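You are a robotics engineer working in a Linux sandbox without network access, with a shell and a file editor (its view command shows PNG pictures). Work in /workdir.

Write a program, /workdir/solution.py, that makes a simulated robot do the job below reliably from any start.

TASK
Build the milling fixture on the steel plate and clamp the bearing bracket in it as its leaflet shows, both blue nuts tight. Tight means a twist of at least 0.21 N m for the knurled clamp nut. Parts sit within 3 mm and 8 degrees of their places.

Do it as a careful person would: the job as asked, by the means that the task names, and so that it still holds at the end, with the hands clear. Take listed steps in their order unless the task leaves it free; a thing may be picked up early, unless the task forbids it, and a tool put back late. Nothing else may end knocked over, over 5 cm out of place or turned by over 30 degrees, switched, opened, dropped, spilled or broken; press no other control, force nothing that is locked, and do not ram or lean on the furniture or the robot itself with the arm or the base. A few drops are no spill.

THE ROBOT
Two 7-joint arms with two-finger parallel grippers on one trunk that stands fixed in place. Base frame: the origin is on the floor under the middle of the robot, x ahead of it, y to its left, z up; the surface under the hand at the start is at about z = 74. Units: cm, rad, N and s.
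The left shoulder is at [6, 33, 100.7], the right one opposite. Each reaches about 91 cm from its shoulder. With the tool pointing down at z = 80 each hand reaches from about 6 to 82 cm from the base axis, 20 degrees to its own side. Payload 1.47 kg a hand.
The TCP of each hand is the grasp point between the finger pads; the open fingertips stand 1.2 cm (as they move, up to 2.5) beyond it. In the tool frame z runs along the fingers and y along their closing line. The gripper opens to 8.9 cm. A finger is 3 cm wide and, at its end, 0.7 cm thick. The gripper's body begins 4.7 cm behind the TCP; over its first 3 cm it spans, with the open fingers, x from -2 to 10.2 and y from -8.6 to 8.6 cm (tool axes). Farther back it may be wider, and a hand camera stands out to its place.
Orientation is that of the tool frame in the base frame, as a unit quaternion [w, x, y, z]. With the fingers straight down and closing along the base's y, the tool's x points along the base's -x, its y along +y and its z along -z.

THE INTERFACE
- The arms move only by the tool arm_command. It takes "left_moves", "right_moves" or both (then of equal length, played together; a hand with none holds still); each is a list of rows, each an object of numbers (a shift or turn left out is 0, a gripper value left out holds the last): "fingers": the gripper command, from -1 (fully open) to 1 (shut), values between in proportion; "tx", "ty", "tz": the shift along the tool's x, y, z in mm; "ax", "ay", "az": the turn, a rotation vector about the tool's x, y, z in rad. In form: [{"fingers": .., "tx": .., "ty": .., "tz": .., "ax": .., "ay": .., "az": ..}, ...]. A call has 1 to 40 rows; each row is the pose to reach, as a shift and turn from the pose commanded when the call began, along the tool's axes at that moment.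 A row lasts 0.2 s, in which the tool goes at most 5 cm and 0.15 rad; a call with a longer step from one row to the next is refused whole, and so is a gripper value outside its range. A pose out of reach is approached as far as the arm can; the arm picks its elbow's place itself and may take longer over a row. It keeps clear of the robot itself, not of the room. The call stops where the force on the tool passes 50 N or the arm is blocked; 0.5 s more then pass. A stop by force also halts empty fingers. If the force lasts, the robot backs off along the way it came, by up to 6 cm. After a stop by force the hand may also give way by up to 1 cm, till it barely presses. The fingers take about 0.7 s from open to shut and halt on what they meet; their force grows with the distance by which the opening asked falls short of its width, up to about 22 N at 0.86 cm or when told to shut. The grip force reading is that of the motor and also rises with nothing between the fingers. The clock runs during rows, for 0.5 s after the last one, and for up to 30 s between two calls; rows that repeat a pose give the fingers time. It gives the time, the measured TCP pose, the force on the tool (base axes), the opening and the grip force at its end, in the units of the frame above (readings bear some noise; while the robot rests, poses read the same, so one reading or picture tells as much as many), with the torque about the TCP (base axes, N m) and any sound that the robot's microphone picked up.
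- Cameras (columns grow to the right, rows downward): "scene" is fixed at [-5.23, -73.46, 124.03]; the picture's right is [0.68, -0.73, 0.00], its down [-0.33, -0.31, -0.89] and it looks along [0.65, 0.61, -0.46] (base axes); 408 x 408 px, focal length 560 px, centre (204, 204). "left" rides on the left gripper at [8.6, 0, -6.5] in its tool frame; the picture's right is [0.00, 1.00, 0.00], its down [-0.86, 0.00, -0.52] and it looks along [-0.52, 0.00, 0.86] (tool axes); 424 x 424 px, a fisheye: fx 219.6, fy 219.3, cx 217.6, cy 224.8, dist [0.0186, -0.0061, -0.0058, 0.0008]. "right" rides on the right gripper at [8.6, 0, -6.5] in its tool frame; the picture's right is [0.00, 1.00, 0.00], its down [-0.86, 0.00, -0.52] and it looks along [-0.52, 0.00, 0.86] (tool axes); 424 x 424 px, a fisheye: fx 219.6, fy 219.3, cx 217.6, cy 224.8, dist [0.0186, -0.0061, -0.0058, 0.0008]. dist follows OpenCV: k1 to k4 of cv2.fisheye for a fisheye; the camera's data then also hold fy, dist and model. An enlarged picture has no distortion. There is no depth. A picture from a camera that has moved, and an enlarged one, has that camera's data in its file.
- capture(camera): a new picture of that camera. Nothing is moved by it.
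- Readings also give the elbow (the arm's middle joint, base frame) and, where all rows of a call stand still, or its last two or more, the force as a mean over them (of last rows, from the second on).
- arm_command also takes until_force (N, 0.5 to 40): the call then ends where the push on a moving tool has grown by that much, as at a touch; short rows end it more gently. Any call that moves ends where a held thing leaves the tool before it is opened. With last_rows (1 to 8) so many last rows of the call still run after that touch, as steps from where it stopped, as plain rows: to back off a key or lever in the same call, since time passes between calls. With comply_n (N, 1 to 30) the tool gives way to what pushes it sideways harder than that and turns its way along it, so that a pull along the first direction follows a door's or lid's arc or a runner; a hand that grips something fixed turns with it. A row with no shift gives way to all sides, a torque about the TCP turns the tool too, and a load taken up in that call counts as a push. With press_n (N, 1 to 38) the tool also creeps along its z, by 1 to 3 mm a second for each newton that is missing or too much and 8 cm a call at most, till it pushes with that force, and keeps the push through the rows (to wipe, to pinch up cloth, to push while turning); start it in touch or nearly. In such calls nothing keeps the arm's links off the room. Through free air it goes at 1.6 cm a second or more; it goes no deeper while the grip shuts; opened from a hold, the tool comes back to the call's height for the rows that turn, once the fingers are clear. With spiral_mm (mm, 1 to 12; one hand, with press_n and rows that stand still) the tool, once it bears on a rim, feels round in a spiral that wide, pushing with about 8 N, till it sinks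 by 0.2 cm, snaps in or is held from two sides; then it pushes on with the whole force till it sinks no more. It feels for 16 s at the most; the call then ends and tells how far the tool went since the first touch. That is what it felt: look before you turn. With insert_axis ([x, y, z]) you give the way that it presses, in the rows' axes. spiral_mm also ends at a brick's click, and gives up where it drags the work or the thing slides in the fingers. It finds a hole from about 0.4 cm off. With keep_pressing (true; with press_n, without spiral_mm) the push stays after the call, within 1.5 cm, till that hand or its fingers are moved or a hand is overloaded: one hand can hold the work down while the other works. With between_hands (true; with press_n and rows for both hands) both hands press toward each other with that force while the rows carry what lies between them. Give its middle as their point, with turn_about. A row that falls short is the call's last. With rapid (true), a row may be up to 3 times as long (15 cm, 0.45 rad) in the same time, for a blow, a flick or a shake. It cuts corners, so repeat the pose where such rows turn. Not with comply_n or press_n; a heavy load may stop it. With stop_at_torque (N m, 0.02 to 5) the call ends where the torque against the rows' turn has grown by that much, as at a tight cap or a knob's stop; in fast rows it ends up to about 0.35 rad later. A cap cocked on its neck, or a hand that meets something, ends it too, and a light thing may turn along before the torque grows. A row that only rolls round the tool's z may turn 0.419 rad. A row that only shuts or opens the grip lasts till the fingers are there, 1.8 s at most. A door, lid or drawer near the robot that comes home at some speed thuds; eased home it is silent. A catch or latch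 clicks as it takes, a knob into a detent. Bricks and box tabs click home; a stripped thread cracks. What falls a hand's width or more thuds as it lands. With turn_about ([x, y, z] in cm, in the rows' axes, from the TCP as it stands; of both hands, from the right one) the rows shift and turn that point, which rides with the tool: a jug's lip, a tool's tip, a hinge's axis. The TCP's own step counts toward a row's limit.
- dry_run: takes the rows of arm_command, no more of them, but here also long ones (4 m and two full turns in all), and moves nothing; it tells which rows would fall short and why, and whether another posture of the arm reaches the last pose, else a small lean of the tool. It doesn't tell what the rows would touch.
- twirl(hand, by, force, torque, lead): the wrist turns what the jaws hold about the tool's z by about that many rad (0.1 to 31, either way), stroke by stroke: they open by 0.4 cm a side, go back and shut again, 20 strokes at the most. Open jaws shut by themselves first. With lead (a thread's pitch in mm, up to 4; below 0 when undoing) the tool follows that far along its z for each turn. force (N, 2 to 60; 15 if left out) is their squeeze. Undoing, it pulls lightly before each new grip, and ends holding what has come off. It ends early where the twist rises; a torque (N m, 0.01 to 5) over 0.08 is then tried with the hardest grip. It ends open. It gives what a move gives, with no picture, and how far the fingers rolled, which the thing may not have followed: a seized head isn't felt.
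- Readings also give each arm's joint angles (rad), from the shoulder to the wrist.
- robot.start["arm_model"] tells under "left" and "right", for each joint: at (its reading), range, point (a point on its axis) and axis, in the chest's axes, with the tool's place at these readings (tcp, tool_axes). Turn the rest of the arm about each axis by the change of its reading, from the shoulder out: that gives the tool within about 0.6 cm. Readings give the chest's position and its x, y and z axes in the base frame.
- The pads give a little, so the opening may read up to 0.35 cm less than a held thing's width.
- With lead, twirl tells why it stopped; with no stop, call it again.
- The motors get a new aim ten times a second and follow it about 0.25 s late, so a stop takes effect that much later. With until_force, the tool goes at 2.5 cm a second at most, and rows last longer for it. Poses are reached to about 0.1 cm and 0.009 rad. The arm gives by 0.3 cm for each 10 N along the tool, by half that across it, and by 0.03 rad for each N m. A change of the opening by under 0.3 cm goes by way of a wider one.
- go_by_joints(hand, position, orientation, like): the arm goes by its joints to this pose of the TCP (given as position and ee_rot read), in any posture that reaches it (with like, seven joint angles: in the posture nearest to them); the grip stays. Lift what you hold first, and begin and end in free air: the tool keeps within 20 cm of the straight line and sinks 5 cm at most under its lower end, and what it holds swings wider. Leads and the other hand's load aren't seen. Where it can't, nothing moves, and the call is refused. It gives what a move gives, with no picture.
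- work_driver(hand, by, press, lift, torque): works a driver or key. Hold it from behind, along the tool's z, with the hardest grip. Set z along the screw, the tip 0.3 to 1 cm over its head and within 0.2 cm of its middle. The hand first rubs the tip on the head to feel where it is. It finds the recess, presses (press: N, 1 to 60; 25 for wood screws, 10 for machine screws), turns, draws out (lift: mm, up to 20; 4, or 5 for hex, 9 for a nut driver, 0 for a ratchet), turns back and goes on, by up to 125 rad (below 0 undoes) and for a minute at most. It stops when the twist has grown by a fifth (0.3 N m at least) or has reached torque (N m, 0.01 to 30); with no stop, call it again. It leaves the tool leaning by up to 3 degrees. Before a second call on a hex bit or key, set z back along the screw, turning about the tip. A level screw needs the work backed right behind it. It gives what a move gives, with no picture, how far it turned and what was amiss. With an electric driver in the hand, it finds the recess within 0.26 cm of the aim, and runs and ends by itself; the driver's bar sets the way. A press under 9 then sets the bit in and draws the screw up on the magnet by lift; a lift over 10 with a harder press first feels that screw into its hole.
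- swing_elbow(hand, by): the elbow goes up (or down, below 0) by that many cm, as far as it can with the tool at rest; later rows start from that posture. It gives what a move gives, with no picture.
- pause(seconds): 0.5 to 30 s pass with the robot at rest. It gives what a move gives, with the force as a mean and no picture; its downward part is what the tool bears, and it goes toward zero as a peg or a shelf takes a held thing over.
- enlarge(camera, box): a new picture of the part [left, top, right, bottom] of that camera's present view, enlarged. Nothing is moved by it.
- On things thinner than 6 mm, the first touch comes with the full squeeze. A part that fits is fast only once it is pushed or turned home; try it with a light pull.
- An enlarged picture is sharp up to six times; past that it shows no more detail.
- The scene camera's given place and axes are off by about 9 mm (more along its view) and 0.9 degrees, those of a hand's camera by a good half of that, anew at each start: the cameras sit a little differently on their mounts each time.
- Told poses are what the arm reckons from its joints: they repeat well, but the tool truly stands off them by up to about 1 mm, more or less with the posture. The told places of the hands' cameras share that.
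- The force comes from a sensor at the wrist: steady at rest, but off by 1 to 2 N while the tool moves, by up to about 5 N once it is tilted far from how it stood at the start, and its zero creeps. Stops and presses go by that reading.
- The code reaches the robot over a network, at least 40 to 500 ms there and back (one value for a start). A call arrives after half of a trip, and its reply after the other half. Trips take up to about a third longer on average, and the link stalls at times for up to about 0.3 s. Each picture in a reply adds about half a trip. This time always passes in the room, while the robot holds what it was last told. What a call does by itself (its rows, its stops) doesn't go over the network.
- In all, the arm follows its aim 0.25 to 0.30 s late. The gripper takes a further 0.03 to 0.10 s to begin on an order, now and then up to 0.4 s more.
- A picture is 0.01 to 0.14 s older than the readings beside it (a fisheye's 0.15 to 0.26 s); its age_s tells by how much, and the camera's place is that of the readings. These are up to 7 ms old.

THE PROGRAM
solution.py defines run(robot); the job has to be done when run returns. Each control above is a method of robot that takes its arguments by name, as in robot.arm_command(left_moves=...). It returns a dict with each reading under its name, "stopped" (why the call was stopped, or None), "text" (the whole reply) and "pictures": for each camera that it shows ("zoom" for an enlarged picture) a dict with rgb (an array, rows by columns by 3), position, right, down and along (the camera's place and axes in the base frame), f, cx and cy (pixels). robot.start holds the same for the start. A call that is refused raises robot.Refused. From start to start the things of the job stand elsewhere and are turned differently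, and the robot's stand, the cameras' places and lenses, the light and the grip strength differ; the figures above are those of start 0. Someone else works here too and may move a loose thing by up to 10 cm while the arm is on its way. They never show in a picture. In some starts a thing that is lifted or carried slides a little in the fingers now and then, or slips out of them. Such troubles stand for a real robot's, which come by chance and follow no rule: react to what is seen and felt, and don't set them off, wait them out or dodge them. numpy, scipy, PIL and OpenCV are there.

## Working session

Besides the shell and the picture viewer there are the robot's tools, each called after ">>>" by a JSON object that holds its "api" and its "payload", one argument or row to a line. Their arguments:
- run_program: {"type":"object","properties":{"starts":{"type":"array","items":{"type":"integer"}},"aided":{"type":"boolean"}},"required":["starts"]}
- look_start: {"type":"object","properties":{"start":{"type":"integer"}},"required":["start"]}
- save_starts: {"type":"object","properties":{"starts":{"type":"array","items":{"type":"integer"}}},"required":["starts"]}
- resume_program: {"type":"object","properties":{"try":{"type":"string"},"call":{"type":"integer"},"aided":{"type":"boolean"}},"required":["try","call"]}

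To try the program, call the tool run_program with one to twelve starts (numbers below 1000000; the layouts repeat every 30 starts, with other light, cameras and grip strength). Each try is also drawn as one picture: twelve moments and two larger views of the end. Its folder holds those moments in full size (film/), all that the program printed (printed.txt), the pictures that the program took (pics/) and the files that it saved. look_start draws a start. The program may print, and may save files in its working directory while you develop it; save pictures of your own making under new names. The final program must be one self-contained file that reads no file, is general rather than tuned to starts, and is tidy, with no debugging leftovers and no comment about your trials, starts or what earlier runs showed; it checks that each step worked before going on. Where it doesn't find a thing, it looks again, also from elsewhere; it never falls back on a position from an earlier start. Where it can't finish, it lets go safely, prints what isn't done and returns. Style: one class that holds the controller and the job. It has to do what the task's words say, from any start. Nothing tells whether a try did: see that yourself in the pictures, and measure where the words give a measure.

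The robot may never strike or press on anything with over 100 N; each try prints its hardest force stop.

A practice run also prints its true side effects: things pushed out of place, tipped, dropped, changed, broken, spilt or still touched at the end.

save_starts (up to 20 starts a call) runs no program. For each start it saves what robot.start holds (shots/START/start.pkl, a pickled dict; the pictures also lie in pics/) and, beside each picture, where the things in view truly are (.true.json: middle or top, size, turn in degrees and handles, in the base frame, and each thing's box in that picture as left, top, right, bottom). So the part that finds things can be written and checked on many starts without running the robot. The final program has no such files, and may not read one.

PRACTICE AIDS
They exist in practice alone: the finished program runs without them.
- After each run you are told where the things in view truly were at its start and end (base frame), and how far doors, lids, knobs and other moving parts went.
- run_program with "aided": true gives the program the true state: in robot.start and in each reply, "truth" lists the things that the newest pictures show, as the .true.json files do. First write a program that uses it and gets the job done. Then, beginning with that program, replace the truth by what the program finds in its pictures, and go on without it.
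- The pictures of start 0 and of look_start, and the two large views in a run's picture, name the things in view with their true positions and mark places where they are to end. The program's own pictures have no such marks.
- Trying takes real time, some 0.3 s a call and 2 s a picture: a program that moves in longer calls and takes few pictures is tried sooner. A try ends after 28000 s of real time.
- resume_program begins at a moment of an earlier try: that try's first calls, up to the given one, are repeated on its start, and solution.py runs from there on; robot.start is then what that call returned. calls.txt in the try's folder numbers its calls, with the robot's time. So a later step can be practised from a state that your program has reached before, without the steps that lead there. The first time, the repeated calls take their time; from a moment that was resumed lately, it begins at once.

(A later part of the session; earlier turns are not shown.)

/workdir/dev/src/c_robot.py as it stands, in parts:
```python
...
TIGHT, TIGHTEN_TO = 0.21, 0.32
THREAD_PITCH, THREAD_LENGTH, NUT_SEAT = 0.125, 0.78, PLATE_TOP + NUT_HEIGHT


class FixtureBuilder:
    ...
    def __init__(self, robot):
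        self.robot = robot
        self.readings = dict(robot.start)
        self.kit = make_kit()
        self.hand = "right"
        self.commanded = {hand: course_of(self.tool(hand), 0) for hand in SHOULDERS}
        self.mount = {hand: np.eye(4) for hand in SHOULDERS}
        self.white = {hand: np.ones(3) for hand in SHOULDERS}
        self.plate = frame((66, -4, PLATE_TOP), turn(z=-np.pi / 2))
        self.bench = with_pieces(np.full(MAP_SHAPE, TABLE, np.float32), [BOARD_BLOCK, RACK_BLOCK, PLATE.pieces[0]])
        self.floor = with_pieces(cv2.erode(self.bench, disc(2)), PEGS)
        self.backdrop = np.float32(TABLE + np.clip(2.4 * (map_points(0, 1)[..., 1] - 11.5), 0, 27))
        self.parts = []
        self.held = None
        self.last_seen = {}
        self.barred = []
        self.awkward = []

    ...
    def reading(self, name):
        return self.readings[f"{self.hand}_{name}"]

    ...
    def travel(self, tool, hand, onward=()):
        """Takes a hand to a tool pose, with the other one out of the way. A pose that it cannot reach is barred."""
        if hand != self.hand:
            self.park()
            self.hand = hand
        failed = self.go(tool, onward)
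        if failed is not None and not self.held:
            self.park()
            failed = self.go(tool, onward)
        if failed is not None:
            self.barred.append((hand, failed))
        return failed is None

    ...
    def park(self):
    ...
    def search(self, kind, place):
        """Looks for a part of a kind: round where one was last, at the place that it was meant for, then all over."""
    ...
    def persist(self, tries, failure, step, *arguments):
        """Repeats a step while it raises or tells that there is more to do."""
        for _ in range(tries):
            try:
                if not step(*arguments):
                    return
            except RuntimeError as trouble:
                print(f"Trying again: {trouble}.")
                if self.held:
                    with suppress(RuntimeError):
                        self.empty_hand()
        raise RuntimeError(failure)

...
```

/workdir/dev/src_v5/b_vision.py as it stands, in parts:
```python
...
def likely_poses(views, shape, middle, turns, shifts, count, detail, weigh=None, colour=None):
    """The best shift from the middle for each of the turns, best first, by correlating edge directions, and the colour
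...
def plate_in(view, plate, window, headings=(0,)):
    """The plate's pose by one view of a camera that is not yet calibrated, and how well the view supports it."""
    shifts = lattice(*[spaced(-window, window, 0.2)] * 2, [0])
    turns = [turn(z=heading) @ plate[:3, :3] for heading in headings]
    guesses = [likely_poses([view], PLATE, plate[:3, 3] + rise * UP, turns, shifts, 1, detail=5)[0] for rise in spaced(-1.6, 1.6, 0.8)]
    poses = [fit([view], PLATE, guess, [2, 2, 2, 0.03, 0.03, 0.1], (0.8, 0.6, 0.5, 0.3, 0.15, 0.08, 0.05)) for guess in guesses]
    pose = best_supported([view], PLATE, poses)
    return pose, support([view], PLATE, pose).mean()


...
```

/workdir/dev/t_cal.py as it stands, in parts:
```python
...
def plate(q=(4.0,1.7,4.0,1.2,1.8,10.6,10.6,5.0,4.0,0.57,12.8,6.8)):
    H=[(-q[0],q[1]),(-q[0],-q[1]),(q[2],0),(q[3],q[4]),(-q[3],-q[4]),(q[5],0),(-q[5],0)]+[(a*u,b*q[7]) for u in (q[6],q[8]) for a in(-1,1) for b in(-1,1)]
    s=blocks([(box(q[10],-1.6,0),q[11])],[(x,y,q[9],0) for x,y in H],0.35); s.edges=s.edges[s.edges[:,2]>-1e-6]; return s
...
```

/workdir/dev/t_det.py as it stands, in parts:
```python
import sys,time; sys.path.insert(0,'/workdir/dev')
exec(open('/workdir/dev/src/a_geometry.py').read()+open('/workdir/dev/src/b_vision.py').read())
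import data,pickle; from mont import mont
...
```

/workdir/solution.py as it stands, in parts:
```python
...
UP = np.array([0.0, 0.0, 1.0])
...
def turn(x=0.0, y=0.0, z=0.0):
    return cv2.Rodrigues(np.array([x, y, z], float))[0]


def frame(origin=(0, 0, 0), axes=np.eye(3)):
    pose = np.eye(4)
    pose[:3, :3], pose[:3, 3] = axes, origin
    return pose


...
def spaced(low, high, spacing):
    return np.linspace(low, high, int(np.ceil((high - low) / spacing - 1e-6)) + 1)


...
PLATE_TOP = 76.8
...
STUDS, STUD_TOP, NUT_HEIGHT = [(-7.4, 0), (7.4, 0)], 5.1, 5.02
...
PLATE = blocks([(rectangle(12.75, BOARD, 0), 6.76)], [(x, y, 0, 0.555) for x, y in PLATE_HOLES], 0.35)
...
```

```bash
cd /workdir && sed -n 68,135p runs/017_start197/log.txt | cut -c1-230
```

```text
[ 329 c188] insert [-4.   1.7  0.1] T0 =>   cpu2.3
[ 329 c188] advance pad [-4.   1.7  0.1] T0 => True  cpu7.9
[ 329 c188] saved state 188
[ 329 c188] plan pad [-4.  -1.7  0.1] T0 => pad[70.99 13.39 76.15] T0 left cost 0.8 w1.8 tool [70.99 13.39 78.85 -0.26  0.   -0.  ] rest -  cpu3.2
[ 337 c192]    shows#25 reach_for pad [71.46 13.66 76.15] T0 0.07 /0.00 LOW err [-2.64  5.96  0.85] trueT0
[ 337 c192] reach_for pad[70.99 13.39 76.15] T0 left cost 0.8 w1.8 tool [70.99 13.39 78.85 -0.26  0.   -0.  ] rest - =>   cpu0.3
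[ 337 c192] !! pick pad[70.99 13.39 76.15] T0 left cost 0.8 w1.8 tool [70.99 13.39 78.85 -0.26  0.   -0.  ] rest - RAISED the rest pad is not as it was
[ 350 c204]    shows#26 identify pad [69.13 22.22 75.7 ] T90 0.77 /0.89  err [-0.07  0.12  0.  ] trueT90
[ 350 c204] identify pad [69.17 21.91 75.8 ] =>   cpu3.2
[ 350 c204] search pad [-4.  -1.7  0.1] T0 =>   cpu3.9
[ 350 c204] plan pad [-4.  -1.7  0.1] T0 => pad[74.01  7.78 75.3 ] T0 left cost 1.1 w1.8 tool [73.62  7.89 78.17 -0.26  0.17 -0.  ] rest -  cpu23.6
[ 380 c208]    shows#27 reach_for pad [73.98  7.8  75.32] T0 0.85 /0.97  err [-0.12  0.1   0.02] trueT0
[ 382 c210]      arm_command {'until_force': 6} -> [73.61  7.98 78.19] F [0.7 0.5 0.8] M [-0.06  0.11 -0.02] w 2.87 g 0.0 | None
[ 384 c210] reach_for pad[73.98  7.8  75.32] T0 left cost 1.1 w1.8 tool [73.62  7.89 78.17 -0.26  0.17 -0.  ] rest - => [73.58  7.91 80.68] T170  cpu0.2
[ 386 c212]      arm_command {'until_force': 12} -> [73.55  7.9  80.64] F [0.5 0.1 0. ] M [-0.02  0.08 -0.02] w 1.78 g 25.7 | None
[ 387 c212] pick pad[73.98  7.8  75.32] T0 left cost 1.1 w1.8 tool [73.62  7.89 78.17 -0.26  0.17 -0.  ] rest - =>  grip [-0.11  0.    2.9 ] axis [ 0.17 -0.   -0.98] w 1.78 F [0.5 0.1 0. ] cpu0.3
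[ 391 c214] carry [60.42  0.97 76.9 ] T0 2.0 0.0 => [60.42  0.97 76.9 ] T0 course [60.02  0.89 81.76  0.17  0.18  0.  ] cpu0.2
[ 391 c215]    shows#28 check_hold pad [60.37  1.01 78.85] T0 0.76 /0.88  err [-0.13  0.11  0.05] trueT0
[ 391 c215]    shows#29 check_hold pad [60.13  0.97 78.41] T1 0.59 /0.71  err [-0.37  0.07 -0.39] trueT0
[ 391 c215]    shows#30 check_hold pad [60.07  0.96 78.  ] T0 0.32 /0.44  err [-0.43  0.06 -0.8 ] trueT0
[ 391 c215]    shows#31 check_hold pad [60.38  1.01 78.86] T0 0.77 /0.89  err [-0.12  0.11  0.06] trueT0
[ 391 c215] check_hold => 0.07 grip [-0.11 -0.07  2.89] axis [ 0.17 -0.   -0.98] w 1.78 cpu0.5
[ 391 c216] plate_as_seen => [61.89 -2.98 76.85] T0 shift [-0.22  0.06  0.05] rot [-0.07 -0.07  0.03] cpu0.4
[ 391 c216] aim [60.2   1.03 76.95] T0 => [59.82  0.89 79.81] T170 course [59.82  0.89 79.81  0.17  0.17  0.  ] cpu0.0
[ 393 c218]      arm_command {'until_force': 6} -> [59.82  0.94 79.82] F [0.5 0.3 0.7] M [-0.01  0.08 -0.01] w 1.78 g 25.4 | stopped in row 17 (left hand): the force on the tool changed by as muc
[ 400 c221]    shows#32 shows_in_place pad [60.23  1.05 76.92] T0 0.88 /1.00  err [-0.07  0.05  0.02] trueT0
[ 400 c221] shows_in_place pad[60.42  0.97 76.9 ] T0 => True  cpu0.1
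[ 400 c221] insert [-4.  -1.7  0.1] T0 =>   cpu1.1
[ 400 c221] advance pad [-4.  -1.7  0.1] T0 => True  cpu28.8
[ 400 c221] saved state 221
[ 400 c221] plan pad [4.  0.  0.1] T0 =>   cpu20.4
[ 400 c221] !! advance pad [4.  0.  0.1] T0 RAISED no rest pad was found that a hand can take
[ 474 c263]    shows#33 identify pad [69.12 22.21 75.7 ] T90 0.76 /0.88  err [-0.08  0.11  0.  ] trueT90
[ 474 c263] identify pad [69.38 21.83 75.8 ] =>   cpu3.3
[ 474 c263] search pad [4.  0.  0.1] T0 =>   cpu6.5
[ 474 c263] plan pad [4.  0.  0.1] T0 =>   cpu22.4
[ 503 c267]      arm_command {'until_force': 3} -> [70.03 21.45 79.31] F [0.8 0.2 1.6] M [-0.02  0.15 -0.01] w 0.0 g 21.6 | stopped in row 22 (left hand): the force on the tool changed by as muc
[ 508 c268]      arm_command {'press_n': 4, 'insert_axis': [-0.19630809192048665, -0.0025734694510565516, 0.9805388877048796]} -> [70.   17.67 77.53] F [-2.9  4.1  7.5] M [ 0.06  0.27 -0.05] w 0.0 g 20.3 | None
[ 516 c270] drag pad[69.12 22.21 75.7 ] T90 =>   cpu0.4
[ 516 c270] !! advance pad [4.  0.  0.1] T0 RAISED no rest pad was found that a hand can take
[ 532 c285]    shows#34 identify pad [68.76 22.11 75.7 ] T90 0.81 /0.93  err [-0.14  0.11  0.  ] trueT90
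[ 532 c285] identify pad [68.84 21.83 75.8 ] =>   cpu3.3
[ 532 c285] search pad [4.  0.  0.1] T0 =>   cpu3.9
[ 532 c285] plan pad [4.  0.  0.1] T0 => pad[68.76 22.11 75.7 ] T90 left cost 8.6 w2.6 tool [69.27 22.28 77.86 -2.8  -0.27 -0.  ] rest [47.11 -3.   75.7 ] T90  cpu11.0
[ 554 c289]    shows#35 reach_for pad [68.9  22.15 75.74] T90 0.86 /0.98  err [0.   0.15 0.04] trueT90
[ 555 c291]      arm_command {'until_force': 6} -> [69.44 22.3  77.88] F [0.9 0.3 0.3] M [-0.04  0.13  0.  ] w 3.67 g 0.0 | None
[ 557 c291] reach_for pad[68.9  22.15 75.74] T90 left cost 8.6 w2.6 tool [69.27 22.28 77.86 -2.8  -0.27 -0.  ] rest [47.11 -3.   75.7 ] T90 => [69.42 22.32 80.51] T165  cpu0.3
[ 558 c293]      arm_command {'until_force': 12} -> [69.45 22.33 80.56] F [ 0.9  0.2 -0.2] M [-0.02  0.13  0.  ] w 2.59 g 26.0 | None
[ 561 c293] pick pad[68.9  22.15 75.74] T90 left cost 8.6 w2.6 tool [69.27 22.28 77.86 -2.8  -0.27 -0.  ] rest [47.11 -3.   75.7 ] T90 =>  grip [1.11 0.   1.91] axis [-0. -1. -0.] w 2.59 F [ 0.9  0.2 -0.2] cpu0.3
[ 566 c295] carry [47.11 -3.   75.7 ] T90 1.5 0.0 => [47.11 -3.   75.7 ] T90 course [46.32 -2.2  79.12 -0.79 -0.   -0.  ] cpu0.2
[ 566 c296]    shows#36 check_hold pad [46.89 -2.88 77.21] T90 0.81 /0.93  err [-0.11  0.12  0.01] trueT90
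[ 566 c296]    shows#37 check_hold pad [46.8  -2.8  76.82] T90 0.31 /0.43  err [-0.2   0.2  -0.38] trueT90
[ 566 c296]    shows#38 check_hold pad [46.81 -2.81 76.42] T90 0.24 /0.28 LOW err [-0.19  0.19 -0.78] trueT90
[ 566 c296]    shows#39 check_hold pad [46.9  -2.89 77.22] T90 0.81 /0.93  err [-0.1   0.11  0.02] trueT90
[ 566 c296] check_hold => 0.17 grip [0.91 0.05 1.91] axis [-0. -1. -0.] w 2.59 cpu0.5
[ 566 c296] aim [47.11 -3.   75.7 ] T90 => [46.5  -2.31 77.62] T180 course [46.5  -2.31 77.62 -0.79  0.   -0.  ] cpu0.0
[ 568 c298]      arm_command {'until_force': 3} -> [46.48 -2.27 77.64] F [1.1 0.2 0.6] M [-0.03  0.15  0.  ] w 2.59 g 25.9 | stopped in row 12 (left hand): the force on the tool changed by as muc
[ 579 c306]    shows#40 identify pad [47.2  -3.13 75.7 ] T90 0.78 /0.90  err [-0.1   0.07  0.  ] trueT90
[ 579 c306] identify pad [47.08 -2.96 75.8 ] =>   cpu3.4
[ 579 c306] set_down [47.11 -3.   75.7 ] T90 =>   cpu4.0
[ 579 c306] advance pad [4.  0.  0.1] T0 => True  cpu19.3
[ 579 c306] saved state 306
[ 579 c306] plan pad [4.  0.  0.1] T0 => pad[47.2  -3.13 75.7 ] T90 left cost 5.0 w1.8 tool [48.59 -1.73 77.67 -2.38  0.88  0.02] rest [47.11 -3.   76.1 ] T0  cpu3.5
[ 592 c310]    shows#41 reach_for pad [47.21 -3.19 75.69] T90 0.85 /0.97  err [-0.09  0.01 -0.01] trueT90
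[ 594 c312]      arm_command {'until_force': 6} -> [48.58 -1.84 77.63] F [1.6 0.2 0.7] M [ 0.04  0.09 -0.14] w 2.87 g 0.1 | None
[ 596 c312] reach_for pad[47.21 -3.19 75.69] T90 left cost 5.0 w1.8 tool [48.59 -1.73 77.67 -2.38  0.88  0.02] rest [47.11 -3.   76.1 ] T0 => [48.57 -1.76 80.4 ] T130  cpu0.3
[ 597 c314]      arm_command {'until_force': 12} -> [48.56 -1.75 80.39] F [1.5 0.  0.1] M [ 0.04  0.1  -0.14] w 1.78 g 26.0 | None
[ 599 c314] pick pad[47.21 -3.19 75.69] T90 left cost 5.0 w1.8 tool [48.59 -1.73 77.67 -2.38  0.88  0.02] rest [47.11 -3.   76.1 ] T0 =>  grip [-0.25  0.    2.72] axis [-0.65 -0.01 -0.76] w 1.78 F [1.5 0.  0.1] cpu0.3
```

```bash
cd /workdir && cat > /tmp/j.py <<'E'
import re,glob,numpy as np,collections
for f in sorted(glob.glob('runs/01[67]_*/joints.txt')):
    runs=[];prev=False;n=0;tot=0
    for l in open(f):
        m=re.findall(r'\[([^\]]*)\]',l); j=np.array(m[1].split(),float); w=l.split()[:3]; tot+=1
        fl=abs(j[4])>2.0
        if fl:
            n+=1
            if not prev: runs.append([w[0],w[2],0,set()])
            runs[-1][2]+=1; runs[-1][3].add(w[2])
        prev=fl
    print(f[5:17],tot,n,[(a,b,c,'PICK' if 'pick' in d else '') for a,b,c,d in runs])
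E
python3 /tmp/j.py
```

```text
016_start150 552 0 []
016_start152 490 6 [('318', 'carry', 6, '')]
016_start156 472 0 []
016_start160 455 0 []
016_start163 432 0 []
016_start165 504 6 [('198', 'reach_for', 6, 'PICK')]
016_start171 536 0 []
016_start174 521 0 []
016_start175 430 11 [('462', 'reach_for', 6, 'PICK'), ('507', 'start_thread', 5, '')]
016_start177 580 11 [('303', 'reach_for', 6, 'PICK'), ('488', 'start_thread', 5, '')]
016_start178 445 5 [('283', 'carry', 5, '')]
016_start179 577 6 [('363', 'carry', 6, '')]
017_start181 420 0 []
017_start183 440 0 []
017_start184 363 0 []
017_start185 425 0 []
017_start187 448 6 [('297', 'reach_for', 2, 'PICK'), ('323', 'reach_for', 2, ''), ('327', 'reach_for', 2, 'PICK')]
017_start188 484 0 []
017_start189 514 19 [('268', 'carry', 19, 'PICK')]
017_start191 404 0 []
017_start192 459 0 []
017_start194 450 5 [('210', 'identify', 5, '')]
017_start196 387 0 []
017_start197 573 5 [('592', 'start_thread', 5, '')]
```

View /workdir/dev/leaf.png

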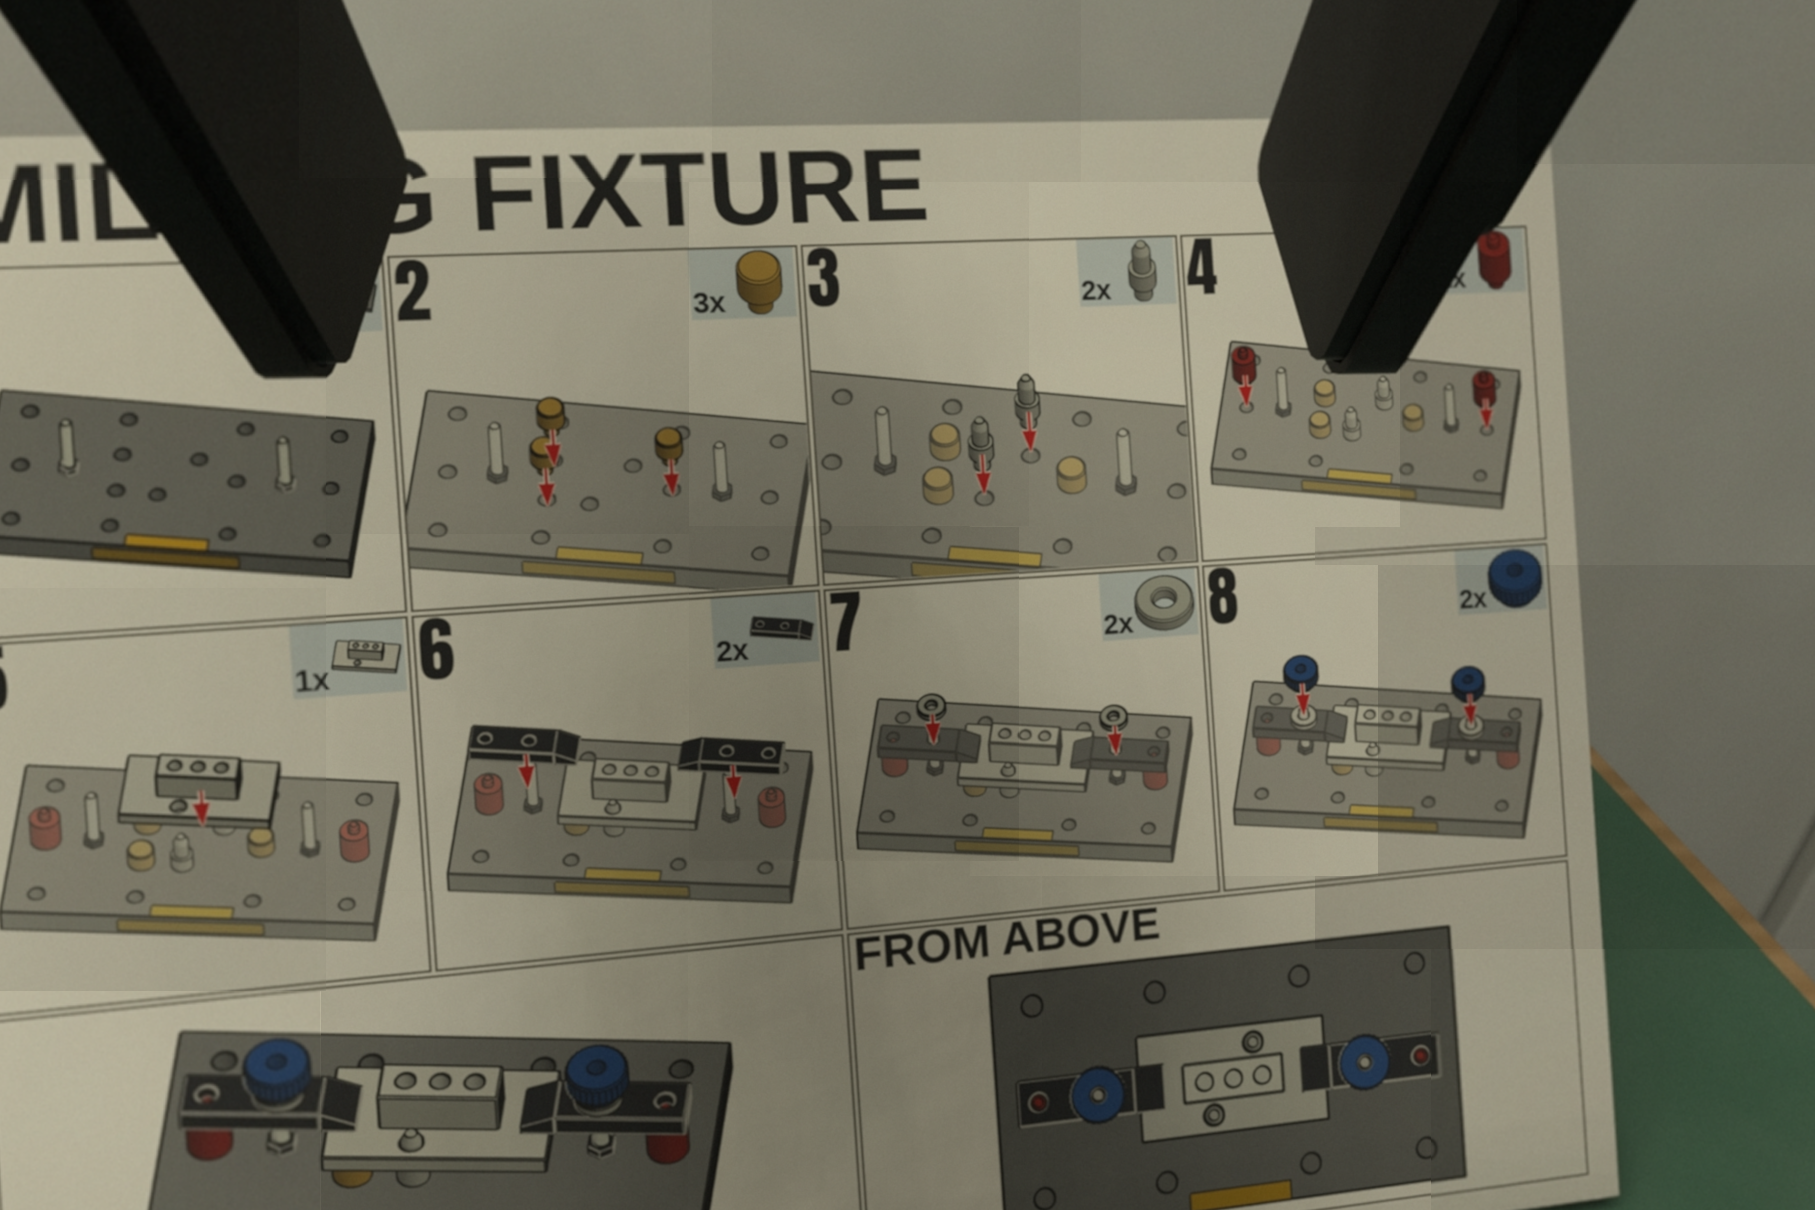

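```bash
cd /workdir && python3 - <<'E'
import re
p='dev/src/c_robot.py'; s=open(p).read()
def rep(a,b):
    global s
    assert s.count(a)==1,(a,s.count(a)); s=s.replace(a,b)
rep('''        if hand != self.hand:
            self.park()
            self.hand = hand
''','''        wrist_flipped = abs(self.reading("joint angles")[4]) > 2.2
        if hand != self.hand or wrist_flipped and not self.held:
            self.park()
            self.hand = hand
''')
rep('''            except RuntimeError as trouble:
                print(f"Trying again: {trouble}.")
                if self.held:
                    with suppress(RuntimeError):
''','''            except TROUBLES as trouble:
                print(f"Trying again: {trouble}.")
                if self.held:
                    with suppress(*TROUBLES):
''')
rep('''THREAD_PITCH, THREAD_LENGTH, NUT_SEAT = 0.125, 0.78, PLATE_TOP + NUT_HEIGHT
''','''THREAD_PITCH, THREAD_LENGTH, NUT_SEAT = 0.125, 0.78, PLATE_TOP + NUT_HEIGHT
TROUBLES = (RuntimeError, ValueError, cv2.error)
''')
rep('''        self.plate = frame((66, -4, PLATE_TOP), turn(z=-np.pi / 2))
''','''        self.plate = frame((65, 0, PLATE_TOP), turn(z=-np.pi / 2))  # straight ahead, until find_plate has seen it
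''')
open(p,'w').write(s)
p='dev/src/b_vision.py'; s=open(p).read()
rep('''    guesses = [likely_poses([view], PLATE, plate[:3, 3] + rise * UP, turns, shifts, 1, detail=5)[0] for rise in spaced(-1.6, 1.6, 0.8)]
''','''    guesses = [likely_poses([view], PLATE, plate[:3, 3] + rise * UP, turns, shifts, 1, detail=5)[0]
               for rise in spaced(-1.6, 1.6, 0.8)]
''')
open(p,'w').write(s)
E
dev/build.sh clean && python3 - <<'E'
import ast,re,collections
src=open('/workdir/solution.py').read(); t=ast.parse(src)
print('long',[(i+1,len(l)) for i,l in enumerate(src.splitlines()) if len(l)>128])
names=collections.Counter(re.findall(r'[A-Za-z_]\w*',src))
defs=set()
for n in ast.walk(t):
    if isinstance(n,(ast.FunctionDef,ast.ClassDef)): defs.add(n.name)
    if isinstance(n,ast.Name) and isinstance(n.ctx,ast.Store): defs.add(n.id)
    if isinstance(n,ast.arg): defs.add(n.arg)
    if isinstance(n,ast.alias): defs.add(n.asname or n.name)
    if isinstance(n,ast.keyword) and n.arg: defs.add(n.arg)
    if isinstance(n,ast.Attribute) and isinstance(n.ctx,ast.Store): defs.add(n.attr)
print('once',[d for d in defs if names[d]==1])
# unused locals per function
for f in ast.walk(t):
    if isinstance(f,ast.FunctionDef):
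        st={n.id for n in ast.walk(f) if isinstance(n,ast.Name) and isinstance(n.ctx,ast.Store)}|{a.arg for a in f.args.args}
        ld={n.id for n in ast.walk(f) if isinstance(n,ast.Name) and isinstance(n.ctx,ast.Load)}
        u=st-ld-{'_','self'}
        if u: print(f.name,u)
print([l for l in src.splitlines() if re.search(r'\b(open\(|truth|trial|start \d|debug|pickle|TODO)',l)])
print(sum(isinstance(n,ast.ClassDef) for n in ast.walk(t)),'class')
E
grep -n '#' solution.py | grep -v -- '-----'; grep -n -B3 -A1 -- '^# -----' solution.py | head -60
```

```text
1574 /workdir/solution.py
long [(223, 130), (482, 130), (488, 131), (541, 130), (829, 129)]
once ['fx', 'spiral_mm', 'interpolation', 'orientation', '__init__', 'default', 'fy', 'borderMode', 'initial']
[]
1 class
99:# A shape has edges (points with their tangents), convex pieces and a test for what lies inside it.
100:# A turned shape also has flanks: its profile, from which the outline for any eye is worked out.
739:        self.plate = frame((65, 0, PLATE_TOP), turn(z=-np.pi / 2))  # straight ahead, until find_plate has seen it
16-cv2.setNumThreads(1)
17-
18-
19:# ---------------------------------------------------------------- geometry
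20-
--
95-            for side in np.linspace(0, 2 * np.pi, max(1, round(count * np.sin(tilt))), endpoint=False)]
96-
97-
98:# ---------------------------------------------------------------- shapes
99-# A shape has edges (points with their tangents), convex pieces and a test for what lies inside it.
--
174-    return edges[~shape.inside(edges[:, None, :3] + rays[:, None] * steps[:, None]).any(1)]
175-
176-
177:# ---------------------------------------------------------------- the robot
178-
--
224-    return np.where(possible, 1.2 * tilt ** 2 + 0.05 * swing ** 3 + 0.8 * np.exp(stretch - ARM_LENGTH), np.inf)
225-
226-
227:# ---------------------------------------------------------------- the kit
228-
--
331-        kind_of_part("clamp nut", nut, "blue", 5.0, round_faces(1.8, (2.9, (-0.3, 0.8))), at(STUDS, NUT_HEIGHT), 1.0,
332-                     leanings((0, 28, 60, 90, 120, 180), 16), stroke=1.55)]
333-
334:# ---------------------------------------------------------------- pictures
335-
--
602-    return poses(values)
603-
604-
605:# ---------------------------------------------------------------- maps of the bench, in the plate's frame
606-
--
713-    return found
714-
715-
716:# ---------------------------------------------------------------- the controller and the job
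717-
```

```bash
cd /workdir && echo >> dev/src/a_geometry.py && dev/build.sh clean && sed -n 330,337p solution.py && cp -r dev/src dev/src_v6 && md5sum solution.py
```

```text
1575 /workdir/solution.py
                     leanings((0, 25, 55, 90), 16), gap=0.5),
        kind_of_part("clamp nut", nut, "blue", 5.0, round_faces(1.8, (2.9, (-0.3, 0.8))), at(STUDS, NUT_HEIGHT), 1.0,
                     leanings((0, 28, 60, 90, 120, 180), 16), stroke=1.55)]


# ---------------------------------------------------------------- pictures

CHANCE, COLOUR_WEIGHT = 0.2, 0.3
b10643198e943f03e3bbe6175ae05bf7  solution.py
```

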